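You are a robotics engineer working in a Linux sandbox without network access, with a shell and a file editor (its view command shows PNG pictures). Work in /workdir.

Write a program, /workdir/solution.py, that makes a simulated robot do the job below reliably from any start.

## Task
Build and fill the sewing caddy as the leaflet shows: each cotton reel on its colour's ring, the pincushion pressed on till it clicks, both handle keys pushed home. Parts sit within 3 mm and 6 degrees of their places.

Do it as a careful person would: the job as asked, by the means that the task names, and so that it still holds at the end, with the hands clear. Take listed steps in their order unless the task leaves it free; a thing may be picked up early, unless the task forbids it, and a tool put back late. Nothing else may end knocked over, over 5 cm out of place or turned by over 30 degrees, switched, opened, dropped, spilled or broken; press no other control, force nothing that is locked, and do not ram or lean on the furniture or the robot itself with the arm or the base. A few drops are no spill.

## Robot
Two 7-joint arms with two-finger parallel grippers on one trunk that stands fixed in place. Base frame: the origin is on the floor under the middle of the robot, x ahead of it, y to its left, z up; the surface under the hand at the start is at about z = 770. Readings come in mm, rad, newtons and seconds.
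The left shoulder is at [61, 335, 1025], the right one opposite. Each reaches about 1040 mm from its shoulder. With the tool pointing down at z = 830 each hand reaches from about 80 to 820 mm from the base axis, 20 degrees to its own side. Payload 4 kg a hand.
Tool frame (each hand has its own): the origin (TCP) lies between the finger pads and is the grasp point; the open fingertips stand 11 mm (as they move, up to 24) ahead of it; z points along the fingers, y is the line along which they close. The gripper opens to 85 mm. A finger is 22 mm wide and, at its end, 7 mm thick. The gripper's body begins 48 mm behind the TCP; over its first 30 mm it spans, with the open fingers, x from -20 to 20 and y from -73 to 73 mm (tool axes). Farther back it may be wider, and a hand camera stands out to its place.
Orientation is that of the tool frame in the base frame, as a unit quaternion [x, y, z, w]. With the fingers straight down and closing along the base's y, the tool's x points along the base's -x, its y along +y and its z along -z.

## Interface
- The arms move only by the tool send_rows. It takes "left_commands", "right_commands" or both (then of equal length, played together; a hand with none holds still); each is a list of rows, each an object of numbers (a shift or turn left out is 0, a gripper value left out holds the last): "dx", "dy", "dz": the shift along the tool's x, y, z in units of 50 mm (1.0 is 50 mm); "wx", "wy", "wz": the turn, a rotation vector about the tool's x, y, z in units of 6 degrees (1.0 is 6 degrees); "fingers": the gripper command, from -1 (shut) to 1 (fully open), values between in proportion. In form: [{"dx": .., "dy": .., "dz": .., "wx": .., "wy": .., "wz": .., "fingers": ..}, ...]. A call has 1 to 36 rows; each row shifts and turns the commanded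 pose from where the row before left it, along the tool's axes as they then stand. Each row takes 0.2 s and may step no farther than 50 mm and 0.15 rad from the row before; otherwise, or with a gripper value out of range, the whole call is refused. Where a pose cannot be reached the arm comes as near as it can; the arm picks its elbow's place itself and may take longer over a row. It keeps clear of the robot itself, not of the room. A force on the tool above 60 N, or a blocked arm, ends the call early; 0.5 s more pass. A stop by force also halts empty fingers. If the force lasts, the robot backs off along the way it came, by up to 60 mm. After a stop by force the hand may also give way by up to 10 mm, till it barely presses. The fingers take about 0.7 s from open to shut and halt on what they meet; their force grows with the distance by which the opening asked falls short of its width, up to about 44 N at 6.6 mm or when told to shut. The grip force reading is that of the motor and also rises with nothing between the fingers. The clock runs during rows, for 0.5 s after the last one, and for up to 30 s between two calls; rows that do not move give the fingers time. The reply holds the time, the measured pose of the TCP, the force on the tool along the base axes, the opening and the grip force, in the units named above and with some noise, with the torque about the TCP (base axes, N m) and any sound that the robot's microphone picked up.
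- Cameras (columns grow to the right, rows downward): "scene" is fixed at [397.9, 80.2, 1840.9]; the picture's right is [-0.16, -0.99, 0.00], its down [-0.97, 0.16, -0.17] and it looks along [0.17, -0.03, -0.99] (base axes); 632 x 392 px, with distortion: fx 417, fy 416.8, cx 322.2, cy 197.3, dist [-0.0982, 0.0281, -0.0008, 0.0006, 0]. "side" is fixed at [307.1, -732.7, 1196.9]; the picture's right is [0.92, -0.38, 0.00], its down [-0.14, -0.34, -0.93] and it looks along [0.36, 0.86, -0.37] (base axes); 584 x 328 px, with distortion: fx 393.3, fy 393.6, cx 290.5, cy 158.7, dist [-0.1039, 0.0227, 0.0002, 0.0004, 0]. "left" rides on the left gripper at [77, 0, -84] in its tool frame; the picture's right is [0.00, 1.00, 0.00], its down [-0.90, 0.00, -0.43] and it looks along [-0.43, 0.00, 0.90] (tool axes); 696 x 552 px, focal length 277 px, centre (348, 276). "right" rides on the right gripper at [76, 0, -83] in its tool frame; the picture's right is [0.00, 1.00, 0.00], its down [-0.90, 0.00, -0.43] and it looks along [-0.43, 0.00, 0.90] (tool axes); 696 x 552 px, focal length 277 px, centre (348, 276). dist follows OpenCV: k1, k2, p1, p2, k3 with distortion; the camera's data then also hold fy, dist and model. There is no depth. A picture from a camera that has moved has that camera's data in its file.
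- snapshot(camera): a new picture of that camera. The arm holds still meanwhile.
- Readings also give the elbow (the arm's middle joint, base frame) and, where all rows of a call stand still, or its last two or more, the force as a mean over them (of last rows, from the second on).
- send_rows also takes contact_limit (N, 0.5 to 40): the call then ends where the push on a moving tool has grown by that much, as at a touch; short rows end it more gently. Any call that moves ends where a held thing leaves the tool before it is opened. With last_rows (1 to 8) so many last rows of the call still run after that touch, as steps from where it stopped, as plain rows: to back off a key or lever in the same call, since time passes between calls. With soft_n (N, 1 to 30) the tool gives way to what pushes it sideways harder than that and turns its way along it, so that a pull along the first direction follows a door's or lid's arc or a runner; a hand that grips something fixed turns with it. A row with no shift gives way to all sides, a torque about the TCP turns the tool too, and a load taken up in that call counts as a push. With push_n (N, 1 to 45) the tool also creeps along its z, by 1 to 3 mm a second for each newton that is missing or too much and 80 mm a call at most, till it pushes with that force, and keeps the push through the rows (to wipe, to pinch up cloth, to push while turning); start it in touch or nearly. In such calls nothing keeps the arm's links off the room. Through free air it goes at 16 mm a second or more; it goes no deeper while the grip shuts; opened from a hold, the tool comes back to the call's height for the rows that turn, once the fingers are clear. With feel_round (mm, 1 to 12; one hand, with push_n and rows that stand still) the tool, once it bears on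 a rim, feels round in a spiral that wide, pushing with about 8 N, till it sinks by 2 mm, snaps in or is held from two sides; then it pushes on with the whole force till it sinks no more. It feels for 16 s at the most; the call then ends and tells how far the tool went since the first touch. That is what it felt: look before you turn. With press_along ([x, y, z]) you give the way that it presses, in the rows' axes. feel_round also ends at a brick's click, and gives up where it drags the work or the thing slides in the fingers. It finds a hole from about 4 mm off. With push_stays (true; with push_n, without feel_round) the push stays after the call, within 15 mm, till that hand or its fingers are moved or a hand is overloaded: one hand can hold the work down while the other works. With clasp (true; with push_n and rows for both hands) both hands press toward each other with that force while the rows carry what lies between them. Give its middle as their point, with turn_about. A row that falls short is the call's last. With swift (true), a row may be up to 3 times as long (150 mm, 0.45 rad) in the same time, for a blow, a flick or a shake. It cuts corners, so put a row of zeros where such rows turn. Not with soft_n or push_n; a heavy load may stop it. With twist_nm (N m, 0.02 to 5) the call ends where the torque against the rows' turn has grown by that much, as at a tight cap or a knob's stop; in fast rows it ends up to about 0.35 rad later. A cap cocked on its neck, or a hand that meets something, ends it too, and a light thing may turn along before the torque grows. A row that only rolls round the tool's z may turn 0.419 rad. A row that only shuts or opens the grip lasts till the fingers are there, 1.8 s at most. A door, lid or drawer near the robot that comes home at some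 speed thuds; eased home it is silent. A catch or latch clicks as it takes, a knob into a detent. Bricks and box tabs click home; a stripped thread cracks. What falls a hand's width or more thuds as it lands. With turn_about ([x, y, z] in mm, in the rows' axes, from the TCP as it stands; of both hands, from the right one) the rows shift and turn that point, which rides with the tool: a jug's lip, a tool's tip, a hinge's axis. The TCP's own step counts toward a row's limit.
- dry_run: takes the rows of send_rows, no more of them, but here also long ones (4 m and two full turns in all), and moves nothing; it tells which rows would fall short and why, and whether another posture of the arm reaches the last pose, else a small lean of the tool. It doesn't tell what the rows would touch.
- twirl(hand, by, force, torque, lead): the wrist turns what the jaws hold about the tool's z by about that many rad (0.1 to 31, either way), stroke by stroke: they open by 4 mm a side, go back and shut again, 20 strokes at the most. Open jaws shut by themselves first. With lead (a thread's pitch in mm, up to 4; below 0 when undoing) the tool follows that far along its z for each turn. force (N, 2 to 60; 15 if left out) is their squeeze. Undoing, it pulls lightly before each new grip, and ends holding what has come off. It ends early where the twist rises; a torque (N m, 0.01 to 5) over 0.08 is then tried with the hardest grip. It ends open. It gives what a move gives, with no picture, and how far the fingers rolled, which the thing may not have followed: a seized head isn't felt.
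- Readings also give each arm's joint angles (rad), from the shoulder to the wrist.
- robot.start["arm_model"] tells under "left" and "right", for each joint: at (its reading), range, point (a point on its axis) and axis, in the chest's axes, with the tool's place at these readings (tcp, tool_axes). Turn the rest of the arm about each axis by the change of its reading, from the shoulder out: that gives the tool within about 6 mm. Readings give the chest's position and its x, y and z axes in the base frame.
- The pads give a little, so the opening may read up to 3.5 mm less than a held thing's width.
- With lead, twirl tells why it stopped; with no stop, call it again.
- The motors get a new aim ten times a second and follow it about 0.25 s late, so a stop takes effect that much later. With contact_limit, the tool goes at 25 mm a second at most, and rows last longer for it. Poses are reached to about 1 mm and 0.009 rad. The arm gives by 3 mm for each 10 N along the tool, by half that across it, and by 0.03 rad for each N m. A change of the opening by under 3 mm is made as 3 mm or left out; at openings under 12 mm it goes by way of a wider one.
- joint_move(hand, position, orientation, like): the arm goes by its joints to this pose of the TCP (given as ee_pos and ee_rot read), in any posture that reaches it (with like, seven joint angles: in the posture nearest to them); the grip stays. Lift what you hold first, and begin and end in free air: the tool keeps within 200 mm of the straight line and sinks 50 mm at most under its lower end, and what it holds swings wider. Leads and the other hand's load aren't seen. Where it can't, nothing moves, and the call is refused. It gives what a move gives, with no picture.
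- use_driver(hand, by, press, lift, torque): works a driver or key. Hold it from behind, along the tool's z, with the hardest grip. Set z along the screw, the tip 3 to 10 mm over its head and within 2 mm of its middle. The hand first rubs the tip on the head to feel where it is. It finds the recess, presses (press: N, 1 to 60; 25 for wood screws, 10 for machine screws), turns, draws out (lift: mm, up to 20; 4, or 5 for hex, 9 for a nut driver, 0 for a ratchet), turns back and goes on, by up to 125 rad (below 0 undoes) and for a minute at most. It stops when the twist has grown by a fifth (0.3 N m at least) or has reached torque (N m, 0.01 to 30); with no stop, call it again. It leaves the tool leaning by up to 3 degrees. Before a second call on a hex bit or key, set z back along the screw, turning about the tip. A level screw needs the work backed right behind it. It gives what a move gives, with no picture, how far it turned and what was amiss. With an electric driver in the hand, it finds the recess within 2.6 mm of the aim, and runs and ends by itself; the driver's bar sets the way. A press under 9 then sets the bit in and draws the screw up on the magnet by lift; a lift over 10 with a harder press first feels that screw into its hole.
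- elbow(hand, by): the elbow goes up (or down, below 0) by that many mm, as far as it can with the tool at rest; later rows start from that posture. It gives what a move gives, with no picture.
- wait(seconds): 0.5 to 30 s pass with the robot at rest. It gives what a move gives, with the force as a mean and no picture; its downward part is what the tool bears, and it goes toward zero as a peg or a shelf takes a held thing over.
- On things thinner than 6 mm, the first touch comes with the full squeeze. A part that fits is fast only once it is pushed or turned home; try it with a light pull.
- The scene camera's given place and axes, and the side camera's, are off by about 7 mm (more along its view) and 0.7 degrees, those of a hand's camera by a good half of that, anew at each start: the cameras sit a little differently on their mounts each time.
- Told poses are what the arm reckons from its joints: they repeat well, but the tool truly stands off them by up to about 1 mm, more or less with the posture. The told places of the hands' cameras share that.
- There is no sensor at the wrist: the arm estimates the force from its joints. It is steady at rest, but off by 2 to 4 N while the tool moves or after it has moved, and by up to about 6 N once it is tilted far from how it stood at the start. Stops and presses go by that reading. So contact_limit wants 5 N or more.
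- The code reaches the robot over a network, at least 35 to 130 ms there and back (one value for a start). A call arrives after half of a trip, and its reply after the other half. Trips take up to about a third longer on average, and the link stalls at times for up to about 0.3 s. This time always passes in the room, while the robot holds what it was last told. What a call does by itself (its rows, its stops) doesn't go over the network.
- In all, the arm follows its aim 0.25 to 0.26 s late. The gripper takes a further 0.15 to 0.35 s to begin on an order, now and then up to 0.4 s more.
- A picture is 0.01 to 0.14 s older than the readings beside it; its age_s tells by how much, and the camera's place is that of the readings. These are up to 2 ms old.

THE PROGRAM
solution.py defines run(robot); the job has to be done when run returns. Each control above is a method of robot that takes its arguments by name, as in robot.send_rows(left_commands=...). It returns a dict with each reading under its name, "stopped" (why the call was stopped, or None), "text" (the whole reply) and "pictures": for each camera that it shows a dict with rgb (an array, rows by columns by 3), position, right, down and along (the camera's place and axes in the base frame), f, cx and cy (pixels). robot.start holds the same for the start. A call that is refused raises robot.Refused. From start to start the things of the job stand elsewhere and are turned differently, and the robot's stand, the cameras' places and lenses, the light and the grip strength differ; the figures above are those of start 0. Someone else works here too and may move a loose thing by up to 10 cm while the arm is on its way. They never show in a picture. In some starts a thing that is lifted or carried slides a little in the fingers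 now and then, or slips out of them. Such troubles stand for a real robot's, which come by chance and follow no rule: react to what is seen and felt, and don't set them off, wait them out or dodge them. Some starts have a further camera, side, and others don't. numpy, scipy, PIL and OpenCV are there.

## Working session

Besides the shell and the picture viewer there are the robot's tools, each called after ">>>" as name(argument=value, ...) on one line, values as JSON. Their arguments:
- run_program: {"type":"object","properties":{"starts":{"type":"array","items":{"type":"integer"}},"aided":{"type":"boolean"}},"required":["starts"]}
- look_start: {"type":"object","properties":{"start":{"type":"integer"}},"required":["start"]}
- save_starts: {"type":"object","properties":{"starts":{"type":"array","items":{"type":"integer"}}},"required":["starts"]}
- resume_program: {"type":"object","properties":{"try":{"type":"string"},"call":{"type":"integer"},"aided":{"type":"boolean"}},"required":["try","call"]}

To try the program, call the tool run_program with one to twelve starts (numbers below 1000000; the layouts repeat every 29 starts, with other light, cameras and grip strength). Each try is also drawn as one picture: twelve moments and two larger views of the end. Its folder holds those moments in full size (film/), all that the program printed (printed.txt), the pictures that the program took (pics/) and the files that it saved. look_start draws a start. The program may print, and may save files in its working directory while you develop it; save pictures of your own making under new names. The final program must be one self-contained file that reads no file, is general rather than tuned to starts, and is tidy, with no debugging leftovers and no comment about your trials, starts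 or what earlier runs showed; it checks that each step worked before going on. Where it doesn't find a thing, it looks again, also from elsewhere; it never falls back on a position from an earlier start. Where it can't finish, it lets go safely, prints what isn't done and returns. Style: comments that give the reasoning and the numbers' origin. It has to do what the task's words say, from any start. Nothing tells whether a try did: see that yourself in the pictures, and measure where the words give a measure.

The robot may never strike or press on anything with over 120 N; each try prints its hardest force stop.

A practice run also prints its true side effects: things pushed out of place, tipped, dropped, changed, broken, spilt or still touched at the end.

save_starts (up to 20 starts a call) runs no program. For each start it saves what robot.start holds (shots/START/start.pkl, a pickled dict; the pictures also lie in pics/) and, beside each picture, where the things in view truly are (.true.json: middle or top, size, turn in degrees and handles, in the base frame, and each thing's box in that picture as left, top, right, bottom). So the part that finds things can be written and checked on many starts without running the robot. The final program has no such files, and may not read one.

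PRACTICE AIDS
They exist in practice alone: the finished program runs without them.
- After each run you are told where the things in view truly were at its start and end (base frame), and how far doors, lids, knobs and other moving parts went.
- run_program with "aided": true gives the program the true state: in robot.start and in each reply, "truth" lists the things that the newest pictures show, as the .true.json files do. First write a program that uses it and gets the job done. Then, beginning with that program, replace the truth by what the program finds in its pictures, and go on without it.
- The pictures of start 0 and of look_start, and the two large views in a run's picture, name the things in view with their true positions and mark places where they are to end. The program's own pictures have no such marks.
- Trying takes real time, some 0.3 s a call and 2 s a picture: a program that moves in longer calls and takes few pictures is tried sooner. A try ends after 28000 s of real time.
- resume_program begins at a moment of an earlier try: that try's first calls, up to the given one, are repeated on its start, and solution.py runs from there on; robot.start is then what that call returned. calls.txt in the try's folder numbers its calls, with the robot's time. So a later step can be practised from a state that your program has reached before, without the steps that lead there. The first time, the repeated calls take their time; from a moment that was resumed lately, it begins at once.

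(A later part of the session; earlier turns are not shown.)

```bash
cd /workdir; cat src/d_arm.py src/e_steps.py
```

```text
# ---------------------------------------------------------------- the arms

OUT_OF_REACH = "it is out of reach"


def between(a, b, length, angle, other_way=False):
    """Poses from a (left out) to b, at most length and angle apart.

    The change of heading is made about the vertical, so that an upright load stays upright.
    """
    yaw = wrap(heading_of(b) - heading_of(a))
    if other_way:
        yaw -= math.copysign(360, yaw)
    rest = turn_between(a, frame(yaw=-yaw) @ b)
    count = math.ceil(max(distance(a, b) / length, (abs(yaw) + np.degrees(np.linalg.norm(rest))) / angle, 1))
    shares = np.arange(1, count + 1)[:, None] / count
    poses = np.tile(np.eye(4), (count, 1, 1))
    poses[:, :3, :3] = (Rotation.from_rotvec(shares * math.radians(yaw) * UP).as_matrix() @ a[:3, :3]
                        @ Rotation.from_rotvec(shares * rest).as_matrix())
    poses[:, :3, 3] = a[:3, 3] + shares * (b[:3, 3] - a[:3, 3])
    return list(poses)


class Arm:
    """One arm.  Each move starts from the measured pose, so it also takes out the last one's error."""

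    def __init__(self, robot, side):
        self.robot, self.side = robot, side
        self.other = self.load = None
        self.hold = 0.0    # the opening at which the fingers took the load
        self.clicked = False
        self.balked = []    # poses that it has failed to reach
        self.outward = 1 if side == "left" else -1
        self.read(robot.start)
        model = robot.start["arm_model"][side]
        joints = np.array(model["point"] + [model["tcp"]]) @ np.array(robot.start["chest axes"])
        joints += robot.start["chest position"]
        self.shoulder = np.append(joints[0, :2], joints[1, 2])
        self.upper, self.fore, self.wrist = np.linalg.norm(np.diff(joints[[1, 3, 5, 7]], axis=0), axis=1)
        camera, picture = np.eye(4), robot.start["pictures"][side]
        camera[:3, :3] = Rotation.from_matrix(np.column_stack(
            [picture[axis] for axis in ("right", "down", "along")])).as_matrix()
        camera[:3, 3] = picture["position"]
        self.mount = inverse(self.pose) @ camera
        # The given centre counts from the picture's corner, array indices from a pixel's middle.
        self.lens = (picture["f"], np.array([picture["cx"], picture["cy"]]) - 0.5,
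                     np.array(picture["rgb"].shape[1::-1]))

    def read(self, reply):
        self.pose = np.eye(4)
        self.pose[:3, :3] = Rotation.from_quat(reply[self.side + "_ee_rot"]).as_matrix()
        self.pose[:3, 3] = reply[self.side + "_ee_pos"]
        self.force = np.array(reply[self.side + "_wrist_force"])
        self.elbow = np.array(reply[self.side + "_elbow"])
        self.joints = reply[self.side + "_joint angles"]  #dev
        self.width = min(max(reply[self.side + "_gripper_width"], 0.0), 85.4)

    def send(self, rows, **options):
        """Plays the rows; returns why they were cut short, or None."""
        for first in range(0, len(rows), 36):
            self.noted = rows[first:first + 36], options  #dev
            reply = self.robot.send_rows(**{self.side + "_commands": rows[first:first + 36]}, **options)
            self.heed(reply)
            if "left the tool" in (reply["stopped"] or "") and self.load:
                self.send([{}] * 3)
            if reply["stopped"] or "out of reach" in reply["text"]:
                return reply["stopped"] or OUT_OF_REACH
        return None

    def heed(self, reply):
        """Takes in a reply: both arms' readings, a click, a lost load."""
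        self.read(reply)
        self.other.read(reply)
        self.clicked |= "heard: snap" in reply["text"]
        log_send(self, reply)  #dev
        for arm in (self, self.other):
            # Told to shut, the fingers close as soon as nothing is between them.
            if arm.load and arm.width < arm.hold - 3.5:
                part, arm.load = arm.load, None
                part.lose()
                arm.grip(arm.hold + 7)
                raise Trouble(f"the {part.name} slipped out of the {arm.side} hand")

    def raise_elbow(self):
        """Left to itself the elbow wanders, till a joint is at its end; all plans take it to be up."""
        top = self.posture(self.pose)[2][0]
        if math.dist(top, self.elbow) > 70:
            self.noted = [], {"elbow": round(math.dist(top, self.elbow))}  #dev
            self.heed(self.robot.elbow(hand=self.side, by=max(top[2] - self.elbow[2], 0) + 5))

    def follow(self, poses, opening=None, **options):
        rows = []
        self.goal = poses[-1]  #dev
        for a, b in zip([self.pose] + poses, poses):
            # A row counts in units of 50 mm and of 6 degrees.
            step = np.concatenate([(inverse(a) @ b)[:3, 3] / 50, np.degrees(turn_between(a, b)) / 6])
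            rows.append(dict(zip(("dx", "dy", "dz", "wx", "wy", "wz"), step.tolist())))
        if opening is not None:
            rows[0]["fingers"] = min(opening / 42.5 - 1, 1.0)
        return self.send(rows, **options)

    def move(self, goal, step=10.0, **options):
        return self.follow(between(self.pose, goal, step, 3.0), **options)

    def settle(self, goal, within=0.5):
        """Joint friction leaves up to a millimetre of a move undone: ask again for the rest."""
        for _ in range(3):
            stopped = self.move(goal, contact_limit=8)
            if stopped or (np.linalg.norm((self.pose - goal)[:2, 3]) < within
                           and angle_between(self.pose, goal) < 0.5):
                break
        return stopped

    def grip(self, opening):
        row = {"fingers": min(opening / 42.5 - 1, 1.0)}
        if self.send([row]):
            self.send([row] * 5)

    def press(self, way, force, rows=4, **options):
        along = (self.pose[:3, :3].T @ way).tolist()
        return self.send([{}] * rows, push_n=force, press_along=along, **options)

    def solids(self):
        wrist = carry(self.pose, [0, 0, -self.wrist])
        return (hand_solids(self.width).at(self.pose) + strut(wrist, self.elbow, 45, 45, True)
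                + strut(self.elbow, self.shoulder, 50, 50, True))

    def facing(self, point, heading, tilt, away):
        """The pose from which the camera has the point so far away, in the clear part of its picture."""
        pose = tool(heading, tilt)
        sight = pose[:3, :3] @ self.mount[:3, :3] @ unit(np.array([0, -0.35, 1]))
        return shifted(pose, point - away * sight - pose[:3, :3] @ self.mount[:3, 3])

    def bearing(self, point):
        return math.degrees(math.atan2(point[1] - self.shoulder[1], point[0] - self.shoulder[0]))

    def posture(self, poses):
        """For each tool pose: the room left to the joints (below 0: out of reach), wrist and elbow.

        The elbow is taken to be up.  Room is in mm of reach, with 100 mm to a joint's radian.
        """
        poses = np.reshape(poses, (-1, 4, 4))
        fingers = poses[:, :3, 2]
        wrist = poses[:, :3, 3] - self.wrist * fingers
        span = np.linalg.norm(wrist - self.shoulder, axis=1, keepdims=True)
        out = (wrist - self.shoulder) / span
        hinge = unit(np.cross(UP, out))
        along = (self.upper ** 2 - self.fore ** 2 + span ** 2) / (2 * span)
        lift = np.sqrt(np.maximum(self.upper ** 2 - along ** 2, 0))
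        elbow = self.shoulder + along * out + lift * np.cross(out, hinge)
        forearm = unit(wrist - elbow)
        bend = unit(np.cross(forearm, fingers))
        roll, flex, spin = (np.arccos(np.clip(np.sum(a * b, 1), -1, 1))
                            for a, b in ((hinge, bend), (forearm, fingers), (-bend, poses[:, :3, 1])))
        ahead = np.sum((elbow - self.shoulder) * np.cross(hinge, UP), 1)
        # The wrist bends to 2.04 rad and rolls and spins to 3.05.  A straight wrist or a plumb
        # upper arm lines two joints up, and these may then flip over.
        room = np.min([self.upper + self.fore - 12 - span[:, 0], span[:, 0] - 280, ahead - 15,
                       100 * (1.95 - flex), 200 * (flex - 0.33), 100 * (2.2 - roll), 100 * (2.5 - spin)], 0)
        return room, wrist, elbow

    def room(self, poses):
        """As in posture, but none within 15 mm and 15 degrees of a pose that the arm has balked at."""
        poses = np.reshape(poses, (-1, 4, 4))
        room = self.posture(poses)[0]
        for pose in self.balked:
            near = np.linalg.norm((poses - pose)[:, :3, 3], axis=1) < 15
            near &= np.sum(poses[:, :3, :3] * pose[:3, :3], (1, 2)) > 1 + 2 * math.cos(math.radians(15))
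            room[near] = np.minimum(room[near], -1)
        return room


# ---------------------------------------------------------------- the leaflet's steps

@dataclass(eq=False)
class Grasp:
    pose: np.ndarray    # of the tool, in the frame of what it holds
    width: float
    cost: float = 0.0
    low: float = math.inf    # the fingertips' height over the foot of what it holds


def grasps(headings, width, low, depth, at=(0, 0), cost=0.0, tilts=range(-40, 51, 5)):
    """Grasps with the fingertips' lowest corner at height low.

    The pads lie over the point at with the spot that is depth behind their tips.
    """
    found = []
    for heading, tilt in itertools.product(headings, tilts):
        # A pad is 22 mm wide, so a tilt lowers one of its corners.
        height = low + depth * math.cos(math.radians(tilt)) + 11 * abs(math.sin(math.radians(tilt)))
        pose = tool(heading, tilt, (*at, height)) @ frame(z=depth - fingertip(width))
        found.append(Grasp(pose, width, cost, low))
    return found


class Rest:
    """A way for a part to stand or lie on a flat top, and the grasps that it then offers."""

    def __init__(self, pose, period, offered, steady=True):
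        self.pose = pose        # of the part, in a frame on that top
        self.period = period    # turned about the vertical by this much, it is the same again
        self.steady = steady    # whether it can be set down so
        self.alike = [inverse(pose) @ frame(yaw=yaw) @ pose for yaw in range(0, 360, period)]
        self.grasps = [replace(grasp, pose=inverse(pose) @ grasp.pose) for grasp in offered]


ROUND = 10    # the period of round things: fine enough to choose a heading for the hand


def standing(period, offered, steady=True):
    return Rest(frame(), period, offered, steady)


def fallen(shape, turn, period, width, low, alongs=(0,), depth=3.0):
    """The part turned over, with its middle above the origin and grasps across its y there.

    A hand that leans one way as it takes the part and the other way as it lets go turns it
    through a right angle, so these grasps take in steep tilts.
    """
    pose = turn @ frame(*-shape.middle)
    pose[2, 3] -= carry(pose, shape.skin)[:, 2].min()
    return Rest(pose, period, [grasp for along in alongs for grasp in grasps(
        (0, 180), width, low, depth, (along, 0), tilts=range(-50, 61, 10))])


@dataclass(eq=False)
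class Kind:
    shape: Shape
    travel: float    # from where the part meets its hole or post to where it is home
    shorts: tuple    # how far before that it may be let go, if the fingers have no room
    rests: list      # as in the caddy first, then the fewer quarter turns from that the earlier


TOPPLED, UPSIDE_DOWN = frame(pitch=90), frame(pitch=180)
KINDS = {
    "divider": Kind(DIVIDER, 19, (0, 5, 10), [
        standing(180, grasps([90], 5, 21.5, 7) + grasps([90], 5, 21.5, 7, (0, -18), cost=3)
                 + grasps([0], 73, 21.5, 6, cost=8), steady=False),
        fallen(DIVIDER, TOPPLED, 180, 73, 0.8, (9, 0))]),
    "ribbon spool": Kind(RIBBON, 30, (8, 12, 18), [
        standing(ROUND, grasps([0], 44.4, 10, 4)),
        fallen(RIBBON, TOPPLED, 180, 44.4, 12, (6, 0))]),
    "thimble": Kind(THIMBLE, 15, (0, 4, 8), [
        standing(ROUND, grasps([0], 19, 4, 8)),
        fallen(THIMBLE, frame(pitch=96), 360, 19, 1.5),
        fallen(THIMBLE, UPSIDE_DOWN, ROUND, 20, 10)]),
    "pincushion": Kind(CUSHION, 7.5, (0, 3), [
        standing(ROUND, grasps([0], 43, 18, 3)),
        fallen(CUSHION, TOPPLED, 360, 43, 11, (2, -8)),
        fallen(CUSHION, UPSIDE_DOWN, ROUND, 43, 20)]),
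    "pin": Kind(PIN, 23.5, (0, 6, 12), [
        standing(ROUND, grasps([0], 6, 54, 14), steady=False),
        fallen(PIN, TOPPLED, 180, 6, 0.5, (26, 38, 14, 2))]),
    "reel": Kind(REEL, 61.5, (0, 15, 30), [
        standing(ROUND, grasps([0], 30, 30, 9) + grasps([0], 30, 37, 6, cost=3)),
        fallen(REEL, TOPPLED, 180, 30, 5, (20, 0))]),
    "upright": Kind(UPRIGHT, 26, (0, 10), [
        standing(180, grasps([90], 12, 98, 14) + grasps([0], 32, 92, 12, cost=2)),
        fallen(UPRIGHT, TOPPLED, 360, 32, 1.2, (25, 0, -30, -60)),
        fallen(UPRIGHT, TOPPLED @ frame(yaw=90), 360, 12, 6, (25, 0, -30, -60), depth=6)]),
    "handle bar": Kind(BAR, 31, (0,), [
        standing(180, grasps([0], 34, -4, 8) + grasps([0], 34, 1, 6, cost=2))]),
    "key": Kind(KEY, 24, (12, 15, 18), [
        standing(360, grasps([0, 180], 16, 2.5, 4, (-2, 0))),
        fallen(KEY, frame(pitch=-90), 360, 16, 1.2),
        fallen(KEY, frame(roll=90), 360, 15, 1.2, (-12,)),
        fallen(KEY, frame(roll=-90), 360, 15, 1.2, (-12,)),
        fallen(KEY, frame(roll=180), 360, 16, 1.2, (-12,))]),
}


class Part(Thing):
    """A part of the kit, with its seat: the pose in the base's frame in which it is home."""

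    def __init__(self, name, rack, place, seat):
        self.kind = KINDS[name]
        super().__init__(name, self.kind.shape, place, rack)
        self.seat, self.rest = seat, self.kind.rests[0]
        self.done = False
        self.clicked = False
        self.berth = rack, place
        self.origin = None    # its pose and rest when a hand last went for it
        self.target = None    # where it is being carried
        self.attempts = 0     # how often it has been offered to its seat in the present grasp
        self.phantoms = []    # poses in which it seemed to be, but the fingers didn't find it
        self.tint = None      # a reel's colour

    def lose(self):
        """Its whereabouts are unknown from now on; its pose is where it was last."""
        self.put(self.pose, None)
        self.known = self.done = False

    def pivot(self):
        """A frame in the part's middle whose z is up as the part rests."""
        pivot = inverse(self.rest.pose)
        pivot[:3, 3] = self.shape.middle
        return pivot

    def short_of(self, goal, short):
        """The pose so far before the goal: a key goes home along its shank, all else straight down."""
        return shifted(goal, -short * goal[:3, 0] if self.shape is KEY else short * UP)


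def kit(reel_rack, wood_rack):
    """The leaflet's steps in their order, with each part where its rack has a place for it."""
    return [
        [Part("divider", wood_rack, frame(x, -5, -12), frame(side * SLOT_X, POST_Y, -19))
         for x, side in ((-10, 1), (-70, -1))],
        *[[Part(name, reel_rack, frame(x, -95), frame(post, POST_Y, POCKET_FLOOR))]
          for name, x, post in (("ribbon spool", 72, 71), ("thimble", 0, 0), ("pincushion", -72, -71))],
        [Part("pin", reel_rack, frame(42 * k, 100, -19), frame(x, RING_Y, -23.5))
         for k, x in zip(range(-2, 3), RING_X)],
        [Part("reel", reel_rack, frame(*place), frame(x, RING_Y))
         for place, x in zip(((0, -25), (-36, 35), (72, -25), (-72, -25), (36, 35)), RING_X)],
        [Part("upright", wood_rack, frame(x, 85, -20), frame(side * MORTISE_X, 0, -26))
         for x, side in ((-10, 1), (-70, -1))],
        [Part("handle bar", wood_rack, frame(68, 0, 10, 90), frame(z=SHOULDER_Z))],
        # A key is home when its head meets the tenon: half a tenon and half a head before its middle.
        [Part("key", wood_rack, frame(x, -104, 0, 90), frame(yaw=yaw) @ frame(MORTISE_X - 14, 0, SHOULDER_Z + 12))
         for x, yaw in ((-10, 0), (-70, 180))]]
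```

```bash
cd /workdir; cat src/f_room.py
```

```text
# ---------------------------------------------------------------- moving among the things

TABLE = 770.0    # the table's height as the task gives it
HOVER = 14.0     # how far over its hole or post a part is lined up


@dataclass
class Target:
    """The poses, all equally good, to which a part may be brought."""
    rest: Rest
    goals: list
    hovers: list     # for each goal, where the last straight stretch begins
    shorts: tuple
    seated: bool
    margin: float = 1.2    # to be kept between the fingers and other things
    landings: dict = field(default_factory=dict)


@dataclass
class Landing:
    cost: float
    goal: np.ndarray
    hover: np.ndarray
    short: float


@dataclass
class Plan:
    cost: float
    arm: Arm
    grasp: Grasp
    pick: np.ndarray    # the part's pose as the grasp takes it
    target: Target


def awkwardness(tool_pose):
    """Some tilt lets the hand's camera look straight down; much of it shortens the pads' contact."""
    tilt = tilt_of(tool_pose)
    return ((tilt - 12) / 20) ** 2 if -56 < tilt < 81 else math.inf


def detours(arm, start, goal):
    """Ways from start to goal, as their corners: straight, then over the top, then roundabout."""
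    yield [start, goal]
    top = max(start[2, 3], goal[2, 3])

    def corner(pose, height, draw, aside=0.0):
        inward = unit((arm.shoulder - pose[:3, 3]) * [1, 1, 0])
        return shifted(pose, (top + height - pose[2, 3]) * UP + draw * inward + aside * np.cross(UP, inward))

    # Far out the arm can't rise much, so the way may also be drawn in toward the shoulder.
    for height in (0, 25, 50, 80, 110, 150, 200):
        for draws in ((0, 0), (60, 0), (0, 60), (60, 60), (160, 160)):
            yield [start, corner(start, height, draws[0]), corner(goal, height, draws[1]), goal]
    chance = np.random.default_rng(0)
    for _ in range(120):
        yield [start, *[corner(pose, *chance.uniform((-20, -10, -120), (160, 200, 120))) for pose in (start, goal)], goal]


class Room:
    """What stands where, and the ways between."""

    def __init__(self, robot):
        self.robot = robot
        self.arms = Arm(robot, "left"), Arm(robot, "right")
        self.arms[0].other, self.arms[1].other = self.arms[::-1]
        self.base = Thing("base", BASE, frame(z=TABLE + 36))
        self.racks = Thing("reel rack", REEL_RACK, frame(z=TABLE + 24)), Thing("wood rack", WOOD_RACK, frame(z=TABLE + 26))
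        self.steps = kit(*self.racks)
        self.parts = sum(self.steps, [])
        self.fixed = Solids()
        self.skins = {}

    @property
    def things(self):
        return [thing for thing in (self.base, *self.racks, *self.parts) if thing.known]

    def obstacles(self, *without):
        return self.fixed + solids_of(t for t in self.things if t not in without and t.parent not in self.arms)

    def hand_skin(self, opening):
        opening = min(round(opening), 85)
        if opening not in self.skins:
            self.skins[opening] = hand_solids(opening).skin(5.0)
        return self.skins[opening]

    @staticmethod
    def apart(arm, pose, skin, other):
        """How far this arm, at that pose, stays from the other arm's solids."""
        _, wrist, elbow = arm.posture(pose)
        links = np.vstack([np.linspace(wrist[0], elbow[0], 8), np.linspace(elbow[0], arm.shoulder, 8)])
        # The robot itself keeps its links' axes about 150 mm apart.
        return min(other.gap(carry(pose, skin[::3]), 60), other.gap(links, 140) - 80)

    def route(self, arm, start, goal, skin, obstacles, other):
        """A way that keeps 12 mm from the things and 25 from the other arm, as its legs, or None.

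        Less will do near an end that has less room itself.
        """
        ends = [obstacles.gap(carry(pose, skin)) for pose in (start, goal)]
        room = min(0, arm.room([start, goal]).min()) - 4
        near = min(25, *[self.apart(arm, pose, skin, other) - 5 for pose in (start, goal)])

        def clear(pose):
            need = min(12, *[min(gap, 3) + 0.3 * np.linalg.norm((pose - end)[:2, 3])
                             for gap, end in zip(ends, (start, goal))])
            return obstacles.gap(carry(pose, skin), 13) > need - 0.7

        for corners, other_way in itertools.product(detours(arm, start, goal), (False, True)):
            legs = list(zip(corners, corners[1:], [other_way] if len(corners) == 2 else [False, other_way, False]))
            poses = sum((between(a, b, 12, 5, turn) for a, b, turn in legs), [])
            if other_way and abs(wrap(heading_of(goal) - heading_of(start))) < 60 or arm.room(poses).min() < room:
                continue
            if all(map(clear, poses[::4] + poses)) \
                    and all(self.apart(arm, pose, skin, other) > near for pose in poses[::3]):
                return legs
        return None

    def travel(self, arm, goal, opening=None, may_clear=True, tries=2):
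        """Takes the hand to the goal; the other arm steps back if it is in the way."""
        skin = self.hand_skin(max(arm.width, opening or 0))
        if opening is not None:
            skin = np.vstack([skin, self.hand_skin(min(arm.width, opening))[::2]])
        if arm.load:
            skin = np.vstack([skin, carry(arm.load.local, arm.load.shape.skin)])
        legs = self.route(arm, arm.pose, goal, skin, self.obstacles(), Solids())
        if legs and not all(self.apart(arm, pose, skin, arm.other.solids()) > 25
                            for a, b, turn in legs for pose in between(a, b, 30, 12, turn)):
            if may_clear:
                self.withdraw(arm.other)
            legs = self.route(arm, arm.pose, goal, skin, self.obstacles(), arm.other.solids())
        if legs is None:
            arm.balked.append(goal)
            raise Trouble(f"there is no clear way for the {arm.side} hand")
        poses = []
        for a, b, other_way in legs:
            if distance(a, b) > 1 or angle_between(a, b) > 0.2:
                # A row that stands still keeps the arm from cutting the corner.
                poses += between(a, b, 30 if arm.load else 45, 8, other_way) + [b]
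        stopped = arm.follow(poses or [goal], opening)
        if stopped and stopped != OUT_OF_REACH:
            raise Trouble(f"the {arm.side} hand was stopped on its way: {stopped}")
        arm.raise_elbow()
        if distance(arm.pose, goal) > 6 or angle_between(arm.pose, goal) > 3:
            if tries == 1:
                arm.balked.append(goal)
                raise Trouble(f"the {arm.side} hand fell short of where it was to go")
            if may_clear:
                self.withdraw(arm.other)
            self.travel(arm, goal, opening, may_clear, tries - 1)

    def withdraw(self, arm):
        """Draws the arm back to its own side, above everything on the table."""
        goal = tool(12 * arm.outward, 0, arm.shoulder * [1, 1, 0] + (400, 100 * arm.outward, TABLE + 270))
        if distance(arm.pose, goal) > 20:
            self.travel(arm, goal, may_clear=False)

    def free(self, arm, pose, margin=15):
        """Whether the empty hand can be at this pose."""
        return arm.room(pose)[0] > 0 and self.obstacles().gap(carry(pose, self.hand_skin(85))) > margin

    def stance(self, arm, tools, raised, opening, obstacles, margin=1.2):
        """The best of the tool poses for this arm, as (cost, index), or None.

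        The arm has to reach the raised pose that goes with it too, and to get away upward.
        """
        tools = np.array(tools)
        room = np.minimum(arm.room(tools), arm.room(raised))
        # The arm is most at ease well within its reach, its hand heading away from its shoulder.
        askew = np.array([wrap(heading_of(pose) - arm.bearing(pose[:3, 3])) for pose in tools])
        costs = np.maximum(45 - np.minimum(room, arm.room(frame(z=60) @ raised)), 0) / 9 + (askew / 70) ** 2
        best, skin = None, self.hand_skin(opening)
        for k in np.argsort(costs):
            if best and costs[k] >= best[0]:
                break
            if room[k] < 0:
                continue
            gap = obstacles.gap(carry(tools[k], skin), 4)
            if gap > margin:
                gap = min(gap, *[obstacles.gap(carry(shifted(tools[k], z * UP), skin), 4) for z in (15, 35)])
            if gap > margin and not (best and best[0] < costs[k] + 4 - gap):
                best = costs[k] + 4 - gap, k
        return best

    def seating(self, part):
        """The part's seat as a target."""
        rest, travel = part.kind.rests[0], part.kind.travel
        goals = [self.base.pose @ part.seat @ turn for turn in rest.alike]
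        back, up = (travel + 5, HOVER) if part.shape is KEY else (travel, HOVER)
        return Target(rest, goals, [shifted(part.short_of(goal, back), up * UP) for goal in goals], part.kind.shorts, True)

    def clearing(self, part, rest):
        """The roomiest spots of bare table between the robot and the kit, as a target."""
        others = solids_of(thing for thing in self.things if thing is not part)
        # The table begins some 300 mm before the robot; both arms reach best in the middle.
        spots = [np.array([x, y, TABLE]) for x in range(380, 620, 20) for y in range(-380, 381, 20)]
        spots.sort(key=lambda spot: 0.12 * math.hypot(spot[0] - 450, spot[1]) - others.gap(spot[None], 90))
        chosen = []
        for spot in spots:
            if len(chosen) < 3 and all(np.linalg.norm(spot - other) > 140 for other in chosen):
                chosen.append(spot)
        turns = range(0, 360, 30 if rest.period > ROUND else ROUND)
        goals = [frame(*spot, yaw=yaw) @ rest.pose for spot in chosen for yaw in turns]
        goals = [goal for goal in goals if others.gap(carry(goal, part.shape.skin)) > 12]
        return Target(rest, goals, [shifted(goal, 25 * UP) for goal in goals], (0, 3), False)

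    def landing(self, arm, part, grasp, target):
        """How this arm best brings the part to the target in this grasp, or None."""
        if (arm, grasp) not in target.landings:
            target.landings[arm, grasp] = None
            for short in target.shorts if target.goals and awkwardness(target.goals[0] @ grasp.pose) < math.inf else ():
                ends = [part.short_of(goal, short) if target.seated else shifted(goal, short * UP) for goal in target.goals]
                best = self.stance(arm, np.array(ends) @ grasp.pose, np.array(target.hovers) @ grasp.pose,
                                   grasp.width + 6, self.obstacles(part), target.margin)
                if best:
                    cost, k = best
                    target.landings[arm, grasp] = Landing(cost + (short - target.shorts[0]) / 2, target.goals[k], target.hovers[k], short)
                    break
        return target.landings[arm, grasp]

    def footing(self, arm, grasp, picks, obstacles):
        """The best of a part's equal poses for this arm to take it in this grasp, as in stance."""
        # The fingertips may come right down to what the part lies on: they feel their way there.
        tools = frame(z=1.5) @ picks @ grasp.pose
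        return self.stance(arm, tools, frame(z=35) @ tools, grasp.width + 10, obstacles)

    def blocker(self, part):
        """The neighbour that has to go before any hand can take the part, or None."""
        picks = np.array([part.pose @ turn for turn in part.rest.alike])
        near = [other for other in self.parts if other.known and other is not part and other.parent is not self.base]
        near.sort(key=lambda other: other.solids().gap(part.skin(), 200))
        for count in range(min(5, len(near) + 1)):
            obstacles = self.obstacles(part, *near[:count])
            if any(self.footing(arm, grasp, picks, obstacles) for grasp in part.rest.grasps for arm in self.arms):
                return near[count - 1] if count else None
        return None

    def plan(self, part, pose, rest, target, routed=True):
        """The easiest way for one hand to take the part from this pose to the target, or None."""
        def least(grasp):
            return grasp.cost + awkwardness(pose @ grasp.pose) + awkwardness(target.goals[0] @ grasp.pose)

        obstacles, best = self.obstacles(part), None
        picks = np.array([pose @ turn for turn in rest.alike])
        for grasp, arm in itertools.product(sorted(rest.grasps, key=least) if target.goals else (), self.arms):
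            if least(grasp) >= (best.cost if best else math.inf):
                break
            put = self.landing(arm, part, grasp, target)
            pick = put and self.footing(arm, grasp, picks, obstacles)
            if not pick or (best and best.cost <= least(grasp) + pick[0] + put.cost):
                continue
            skin = np.vstack([self.hand_skin(grasp.width), carry(inverse(grasp.pose), part.shape.skin)])
            start = frame(z=36.5) @ picks[pick[1]] @ grasp.pose
            if not routed or self.route(arm, start, put.hover @ grasp.pose, skin, obstacles, Solids()):
                best = Plan(least(grasp) + pick[0] + put.cost, arm, grasp, picks[pick[1]], target)
                if not routed:
                    break
        return best

    def plan_relay(self, part):
        """A way to a clear spot where the part lies better for the rest of its way, or None."""
        seat, rests = self.seating(part), part.kind.rests
        targets = [self.clearing(part, rest) for rest in rests[:rests.index(part.rest) + 1] if rest.steady]
        for target in targets:
            onward = [k for k, goal in enumerate(target.goals) if self.plan(part, goal, target.rest, seat, routed=False)]
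            good = Target(target.rest, [target.goals[k] for k in onward], [target.hovers[k] for k in onward], target.shorts, False)
            plan = self.plan(part, part.pose, part.rest, good)
            if plan:
                return plan
        return next(filter(None, (self.plan(part, part.pose, part.rest, target) for target in targets)), None)
```

```bash
cd /workdir; cat src/g_look.py
```

```text
# ---------------------------------------------------------------- finding the kit

# By how many mm and degrees a fit may move a part that is in its place, lies flat or leans.
# A round part's roll can't be seen, so it is held.
FITTED, FLAT = (1, 1), ((3, 3, 0.4), (0.1, 0.1, 4))
LEANING, LEANING_ROUND = (2, 5), (2, (0.05, 4, 4))


def on_table(stand):
    """The pose of the base or of a rack, set level on the table."""
    (x, y, _), along = stand.pose[:3, 3], stand.pose[:3, 0]
    return frame(x, y, TABLE - stand.shape.skin[:, 2].min(), math.degrees(math.atan2(along[1], along[0])))


class Bench(Room):
    """Keeps track of the kit with the hand cameras."""

    def riders(self, thing):
        return [part for part in self.parts if part.parent is thing and part.known]

    def glance(self, arm, point, askew, tilt, away):
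        """A view of the point with the hand heading askew of its bearing, or None if it can't be had."""
        for more in (0, 12, -12, 25, -25):
            pose = arm.facing(point, arm.bearing(point) + askew, tilt + more, away + 2 * max(more, 0))
            if self.free(arm, pose):
                try:
                    self.travel(arm, pose)
                    return View(arm)
                except Trouble as trouble:
                    log("glance", trouble)  #dev
                    continue
        return None

    def hunt(self, thing, views, arms, yaws=range(0, 360, 3), play=1.0):
        """Finds a thing that stands level anywhere on the table, with further views if need be."""
        group = [thing] + self.riders(thing)
        known = [other for other in self.things if other not in group]
        further = ((arm, np.array([x, y * arm.outward, TABLE]))
                   for x, y in ((660, 330), (560, 60), (760, 150), (520, 460)) for arm in arms)
        before = thing.local
        while True:
            for view in filter(None, views):
                ahead = view.pose[:3, :3] @ [0, -0.45, 1]
                centre = view.eye + ahead * (TABLE - view.eye[2]) / min(ahead[2], -0.6)
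                plane = frame(*centre[:2], before[2, 3])
                fields = [(view, view.edge_field(plane[:3, 3], 1.8, known))]
                poses = search(fields, group, plane, frame(), (240, 360), 3, yaws, 6)
                found = choose([view], group, poses, known + group, (8, 8, play), (0.1, 0.1, 5))
                log("hunt", thing.name, found, show(thing.pose))  #dev
                if found.score > 0.5 and found.count > 0.2 * len(thing.shape.edges) + 40:
                    thing.known = True
                    return
                thing.local = before
            arm, point = next(further, (None, None))
            if arm is None:
                raise Trouble(f"the {thing.name} is nowhere to be seen")
            views = [self.glance(arm, point, 0, 30, 430)]

    def calibrate(self, arm):
        """Works out how the camera really sits on the hand, from views all round the base."""
        for _ in range(3):
            views = [self.glance(arm, self.base.pose[:3, 3], *vantage) for vantage in (
                (55, 12, 320), (25, 42, 330), (0, 5, 370), (-25, 42, 330), (-60, 12, 320))]
            views = [view for view in views if view]
            # From above, a camera that sits farther back looks much like a base that lies lower.
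            mount = Freedom(views, 6, 0.7)
            self.base.local = on_table(self.base)
            freedoms = [mount, Freedom([self.base], (10, 10, 0.5), (0.1, 0.1, 3))]
            fit(views, [self.base], freedoms + [Freedom([view], 0.25, 0.05) for view in views],
                [self.base], (14, 8, 4, 2, 1.25))
            scores = [match([view], [self.base], [self.base]).score for view in views]
            log("calibrate", arm.side, mount.moved * [1, 1, 1, 57.3, 57.3, 57.3], np.round(scores, 2), show(self.base.pose))  #dev
            if len(views) > 2 and min(scores) > 0.6:
                arm.mount = arm.mount @ twist(mount.moved)
                return
            self.hunt(self.base, views[::-1], [arm], play=8)
        raise Trouble(f"the {arm.side} camera's views of the base don't agree")

    def leaflet(self, views):
        """The leaflet as an obstacle: a wide pale sheet that leans back from the far side."""
        xs, ys = np.arange(620, 1000, 5.0), np.arange(-450, 450, 5.0)
        grid = np.stack(np.meshgrid(xs, ys, TABLE, indexing="ij"), -1).reshape(-1, 3)
        pale = np.zeros(len(grid), bool)
        for view in views:
            lab = view.read(view.lab, view.project(grid).reshape(len(xs), -1, 2)).reshape(-1, 3)
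            pale |= (lab[:, 0] > 60) & (np.hypot(lab[:, 1], lab[:, 2]) < 16) & view.shows(grid, solids_of(self.things))
        rows = np.flatnonzero(pale.reshape(len(xs), -1).sum(1) > 30)
        edge = xs[rows[0]] - 10 if len(rows) else xs[-1] - 50
        log("leaflet", edge)  #dev
        return box(0, 80, -450, 450, 0, 330).at(frame(edge, 0, TABLE, pitch=24))

    def tint(self, views, points):
        """The colour at the points: its hue, which shade leaves alone, as a vector; white has little."""
        found = [view.colour(points, solids_of(self.things)) for view in views]
        light, a, b = np.median([lab for lab in found if lab is not None] or [(100, 0, 0)], 0)
        return np.array([a, b]) / max(math.hypot(a, b), 0.7 * light, 1)

    def sort_reels(self, views):
        """Gives each reel the seat on the ring that is nearest to its thread in colour."""
        reels = [part for part in self.parts if part.shape is REEL]
        seats = [reel.seat for reel in reels]
        for askew in (0, 45, -45):
            views += filter(None, [self.glance(self.arms[1], self.racks[0].pose[:3, 3], askew, 30, 380)])
            rings = np.array([self.tint(views, carry(self.base.pose @ seat, RING)) for seat in seats])
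            threads = np.array([self.tint(views, carry(reel.pose, THREAD)) for reel in reels])
            unlike = np.linalg.norm(threads[:, None] - rings, axis=2)
            pairs = linear_sum_assignment(unlike)
            log("colours", unlike[pairs], pairs[1])  #dev
            # Neighbouring colours, red and yellow or yellow and green, lie about 0.8 apart.
            if np.sort(unlike[pairs])[-2] < 0.5:
                for i, j in zip(*pairs):
                    reels[i].seat, reels[i].tint = seats[j], threads[i]
                return
        raise Trouble("the reels' colours don't match the rings'")

    def survey(self):
        """Finds the base, the racks and the parts, and calibrates both cameras on the base."""
        # Until all is found, the hands keep above the tallest part: a racked upright, 157 mm.
        self.fixed = box(200, 1500, -1200, 1200, 0, TABLE + 160)
        for arm in self.arms:
            # Heading along the forearm, the camera is on the far side and the wrist can turn both ways.
            x, y, _ = arm.pose[:3, 3] - arm.elbow
            arm.follow(between(arm.pose, tool(math.degrees(math.atan2(y, x)), 0, arm.pose[:3, 3]), 45, 8))
            arm.raise_elbow()
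        views = []
        for arm in self.arms[::-1]:
            self.travel(arm, tool(0, 30, (arm.shoulder[0] + 380, 230 * arm.outward, TABLE + 310)))
            views.insert(0, View(arm))
        self.hunt(self.base, views, self.arms, play=8)
        for arm in self.arms:
            self.calibrate(arm)
        for view in views:
            view.local = view.tool @ view.arm.mount
        for rack, order in zip(self.racks, (-1, 1)):
            for part in self.parts:
                part.known |= part.parent is rack and part.shape is not UPRIGHT
            self.hunt(rack, views[::order], self.arms[::order])
        # An upright stands either in its socket or loose on the table.
        uprights = [part for part in self.parts if part.shape is UPRIGHT]
        views.append(self.glance(self.arms[0], carry(self.racks[1].pose, [-60, 40, 40]), 0, 40, 380))
        views = [view for view in views if view]
        for part in uprights:
            found = choose(views[::2], [part], [part.pose], self.things + [part], (1, 1, 0.5), (0.3, 0.3, 1))
            log("racked", found)  #dev
            part.known = found.score > 0.45
        for part in uprights:
            if not part.known:
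                part.put(frame(z=TABLE), None)
                self.hunt(part, views[::-1], self.arms, range(0, 180, 10), 0.5)
        self.sort_reels(views)
        self.fixed = box(200, 1500, -1200, 1200, 0, TABLE) + self.leaflet(views)

    def measure(self, thing, views):
        """Fits a thing to the views near where it should be."""
        if not isinstance(thing, Part):
            thing.local = on_table(thing)
            fit(views, [thing] + self.riders(thing), [Freedom([thing], (3, 3, 0.7), (0.1, 0.1, 1.5))], self.things)
            return match(views, [thing], self.things)
        if thing.parent and thing.local[2, 3] < -5:
            play = (0.3, 0.3, 0.1), (0.1, 0.1, 0.3)    # a socket holds its part
        else:
            play = (3, 3, 0.2), (0.1, 0.1, 3)
        return choose(views, [thing], [thing.pose], self.things, *play, thing.pivot())

    def review(self, views, focus):
        """Measures a part and what it stands on, and checks its neighbours.

        Someone may have moved any of them.  Returns whether all are where they were.
        """
        still = True
        for thing in self.things:
            apart = np.linalg.norm(thing.skin()[:, :2] - focus.middle()[:2], axis=1).min()
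            if thing.parent in (self.base, *self.arms) or apart > 130 or thing.doubted and thing is not focus:
                continue
            local, pose = thing.local, thing.pose
            found = self.measure(thing, views)
            log("review", thing.name, found, show(thing.local)) if thing in (focus, focus.parent) or found.score < 0.3 and found.count > 19 else 0  #dev
            missing = found.score < 0.27 and found.count >= (12 if thing is focus else 25)
            if missing or thing not in (focus, focus.parent):
                thing.local = local
            if missing:
                keep_state(self, views, thing)  #dev
                if thing is focus:
                    thing.lose()
                    raise Trouble(f"the {thing.name} isn't where it was")
                if isinstance(thing, Part):
                    thing.doubted = not self.spot(thing, thing.middle(), 290)
                else:
                    self.hunt(thing, views, self.arms)
                return False
            still &= distance(pose, thing.pose) < 5 and angle_between(pose, thing.pose) < 6
        keep_state(self, views, focus)  #dev
        return still

    def top_under(self, point):
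        """The height of the base, its pocket's floor, the rack or the table under the point."""
        stands = solids_of([self.base, *self.racks])
        heights = TABLE + np.array([36, 26, 24, 20])
        return next((z for z in heights if stands.gap(np.array([[*point[:2], z - 0.5]])) < 0), TABLE)

    def guesses(self, part, views, point, span):
        """Where the views suggest that a lost part is, as (poses, parent, rest, play)."""
        known = [thing for thing in self.things if thing is not part]
        fields = [(view, view.edge_field(point, 1.2, known)) for view in views]
        radius = np.linalg.norm(part.shape.skin - part.shape.middle, axis=1).max()
        # It may have slid back to where it came from, or on into its seat.
        rack, place = part.berth
        yield [rack.pose @ place], rack, part.kind.rests[0], FITTED
        seats = [part.short_of(self.base.pose @ part.seat, short) for short in np.arange(0, part.kind.travel, 5)]
        yield seats, self.base, part.kind.rests[0], FITTED
        if part.origin:
            yield [part.origin[0]], None, part.origin[1], FLAT
        for rest in part.kind.rests:
            part.rest = rest
            yaws = np.arange(0, rest.period, min(10, math.degrees(4 / radius)))
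            for height in TABLE + np.array([0, 24, 36]):
                poses = search(fields, [part], frame(*point[:2], height), rest.pose, (span, span), 2, yaws, 8)
                drops = [self.top_under(carry(pose, part.shape.middle)) - height for pose in poses]
                yield [shifted(pose, z * UP) for pose, z in zip(poses, drops) if abs(z) < 5], None, rest, FLAT
            leaning = []
            for view, edges in fields if rest.period > ROUND else ():
                for pose in search([(view, edges)], [part], frame(*point[:2], TABLE + 30), rest.pose, (span, span), 2, yaws, 3):
                    part.put(pose, None)
                    leaning.append(lean(fields, part, pose @ part.pivot(), view.eye))
            yield leaning, None, rest, LEANING_ROUND if part.shape.flanks else LEANING

    def recognise(self, part, views, point, span):
        """Takes the best guess that the views bear out; returns whether there is one."""
        obstacles, scene = self.obstacles(part), [thing for thing in self.things if thing is not part] + [part]
        before = part.pose, part.parent, part.rest
        best = 3.0, *before    # under 3 standard deviations it may be anything
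        for poses, parent, rest, play in self.guesses(part, views, point, span):
            for pose in poses:
                part.rest = rest
                found = choose(views, [part], [pose], scene, *play, part.pivot())
                if found.score > 0.4 and part.shape in (PIN, UPRIGHT, BAR) and rest.period > ROUND:
                    found = choose(views, [part], lengthwise(part), scene, *play, part.pivot())
                # The less a guess assumes, the less evidence it needs.
                worth = found.evidence + 0.7 * (rest is before[2]) - 0.7 * (play not in (FITTED, FLAT))
                worth -= 1.5 * sum(math.dist(part.middle(), phantom) < 6 for phantom in part.phantoms)
                resting = parent or abs(obstacles.gap(part.skin())) < 3
                log("   spot", part.name, found, "%.1f" % worth, "gap %.1f" % obstacles.gap(part.skin()), part.kind.rests.index(rest), "lean" * (play not in (FITTED, FLAT)), parent and parent.name, show(part.pose @ part.pivot())) if found.score > 0.42 and worth > best[0] - 1 else 0  #dev
                if found.score > 0.48 and worth > best[0] and resting and self.same_colour(part, views):
                    best = worth, part.pose, parent, rest
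        worth, pose, parent, part.rest = best
        part.put(pose, parent)
        log("SPOT", part.name, "%.1f" % worth, match(views, [part], scene), show(part.pose @ part.pivot()), part.kind.rests.index(part.rest), parent and parent.name)  #dev
        keep_state(self, views, part)  #dev
        return worth > 3

    def same_colour(self, part, views):
        return part.tint is None or math.dist(self.tint(views, carry(part.pose, THREAD)), part.tint) < 0.55

    def spot(self, part, point, away):
        """Looks round the point for the part, from three sides; returns whether it is there."""
        point, views = np.append(point[:2], TABLE + 20), []
        for arm in self.arms[::1 if point[1] > 0 else -1]:
            if len(views) < 2:
                views += filter(None, [self.glance(arm, point, askew, tilt, away) for askew, tilt in ((50, 30), (0, 0), (-50, 30))])
        found = len(views) > 1 and any(self.recognise(part, views, point, span) for span in (120, 240))
        part.known |= found
        return found

    def seek(self, part):
        """Looks for a lost part where it was last, then all over the table from higher up."""
        last = part.middle()
        places = [np.array([x, y, last[2]]) for x in (440, 700) for y in (-420, -140, 140, 420)]
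        places.sort(key=lambda place: math.dist(place, last))
        if not (self.spot(part, last, 290) or any(self.spot(part, place, 370) for place in places)):
            raise Stuck(f"the {part.name} is nowhere to be seen")

    def post_watcher(self, watcher, part, along, tried=()):
        """Brings a hand to where its camera best sees the part, if it can along the given line.

        It keeps 25 degrees from the directions of the views already tried.
        """
        solids, holder = solids_of(self.things), watcher.other.solids()
        foot, across = part.pose[:3, 3], unit(np.cross(along, UP))
        poses = np.array([watcher.pose] + [watcher.facing(foot, heading, tilt, away) for heading in range(0, 360, 15)
                                           for tilt in (45, 60, -40, -55) for away in (215, 260, 320)])
        obstacles, skin, rated = self.obstacles(), self.hand_skin(watcher.width), []
        for k in np.flatnonzero(watcher.room(poses) > 10):
            pose = poses[k]
            if obstacles.gap(carry(pose, skin[::3])) < 22 or self.apart(watcher, pose, skin, holder) < 45:
                continue
            camera = Camera(watcher, pose, holder + hand_solids(watcher.width).at(pose))
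            if any(unit(foot - camera.eye) @ unit(foot - view.eye) > 0.9 for view in tried):
                continue
            points, ways = camera.visible_edges(part, solids)
            # How many pixels each edge moves for a millimetre across, and for one upward.
            rays = points - camera.eye
            slopes = unit(np.cross(rays, ways)) * camera.focal / np.linalg.norm(rays, axis=1, keepdims=True)
            worth = np.log(1 + np.sum((slopes @ across) ** 2)) + 0.3 * np.log(1 + np.sum(slopes[:, 2] ** 2))
            worth += 1.5 * abs(unit(foot - camera.eye) @ along)
            rated.append((worth + (0.6 if k == 0 else -angle_between(pose, watcher.pose) / 300), k))
        for _, k in sorted(rated, reverse=True)[:6]:
            try:
                if k:
                    self.travel(watcher, poses[k], may_clear=False)
                return
            except Trouble as trouble:
                log("watcher", trouble)  #dev
                if not part.known:
                    raise

    def in_hand(self, arm, part, views):
        """Fits the held part to the holder's and the watcher's views; it may have slid."""
        # Between the pads a part can slide and turn only in their plane.
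        pads = arm.pose @ frame(z=fingertip(arm.width) - 8, roll=90)
        fields = [(view, view.edge_field(part.middle(), 0.9, [])) for view in views]
        slid = [pose for some in (fields, fields[1:])
                for pose in search(some, [part], pads, inverse(pads) @ part.pose, (21, 21), 1.5, range(-60, 61, 3), 5)]
        play = (1.5, 1.5, 0.3), (0.25, 0.25, 1.5), inverse(part.pose) @ pads
        held = choose(views, [part], [part.pose], self.things, *play)
        local = part.local
        choose(views, [part], slid + [part.pose], self.things, *play)
        other = choose(views, [part], lengthwise(part), self.things, *play)
        log("  slid?", held, "%.1f" % held.evidence, other, "%.1f" % other.evidence, show(inverse(pads) @ part.pose @ inverse(local) @ inverse(arm.pose) @ pads)) if other.evidence > held.evidence + 0.3 else 0  #dev
        if other.evidence < held.evidence + 1:
            part.local = local
        return match(views[1:], [part], self.things)

    def line_up(self, arm, part):
        """Measures how the part lies in the fingers and where the base is, in the same pictures."""
        tried = []
        for _ in range(3):
            self.post_watcher(arm.other, part, arm.pose[:3, 1], tried)
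            views = [View(arm), View(arm.other)]
            base = self.measure(self.base, views[:1])
            if base.score < 0.35 and base.count > 60:
                self.hunt(self.base, views, [arm.other])
                return
            # The holding hand's camera sets the frame; the other arm's readings may be off from it.
            freedoms = [Freedom([self.base], (3, 3, 1.5), (0.1, 0.1, 1.5)), Freedom(views[1:], 1.5, 0.3)]
            fit(views, [self.base], freedoms, self.things)
            nominal = part.local  #dev
            found = self.in_hand(arm, part, views)
            pads = arm.pose @ frame(z=fingertip(arm.width) - 8, roll=90)  #dev
            log("line_up", part.name, "base", show(self.base.pose), [match([v], [self.base], self.things) for v in views], "held", show(inverse(pads) @ part.pose @ inverse(nominal) @ inverse(arm.pose) @ pads), [match([v], [part], self.things) for v in views])  #dev
            keep_state(self, views, part)  #dev
            if found.score > 0.42 and found.count >= 10:
                return
            tried.append(views[1])

    def proudness(self, part):
        """How far before its seat the pictures show the part; it counts as lost if they don't show it."""
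        arm = min(self.arms, key=lambda arm: -distance(arm.pose, part.pose))
        camera = Camera(arm, arm.pose, arm.solids() + arm.other.solids())
        if len(camera.visible_edges(part, solids_of(self.things))[0]) < 15:
            self.post_watcher(arm, part, part.pose[:3, 1])
        views = [View(arm), View(arm.other)]
        fit(views, [self.base], [Freedom([view], 2, 0.3) for view in views], self.things)
        seat, expected = self.base.pose @ part.seat, part.pose
        play = (2 if part.shape is KEY else 0.5, 0.5, 1 if part.shape is KEY else 2), (0.5, 0.5, 0.5)
        found = choose(views, [part], [expected], self.things, *play)
        local = part.local
        poses = [part.short_of(seat, short) for short in np.arange(0, part.kind.travel + 3, 4)]
        if choose(views, [part], poses, self.things, *play).evidence < found.evidence + 1:
            part.local = local
        found = match(views, [part], self.things)
        x, _, z = (inverse(seat) @ part.pose)[:3, 3]
        log("CHECK", part.name, [match([v], [part], self.things) for v in views], show(inverse(seat) @ part.pose))  #dev
        keep_state(self, views, part)  #dev
        proud = -x if part.shape is KEY else z
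        part.put(part.short_of(seat, max(proud, 0)), self.base)
        if found.score < 0.27:
            part.lose()
            raise Trouble(f"the {part.name} isn't in its seat")
        return proud
```

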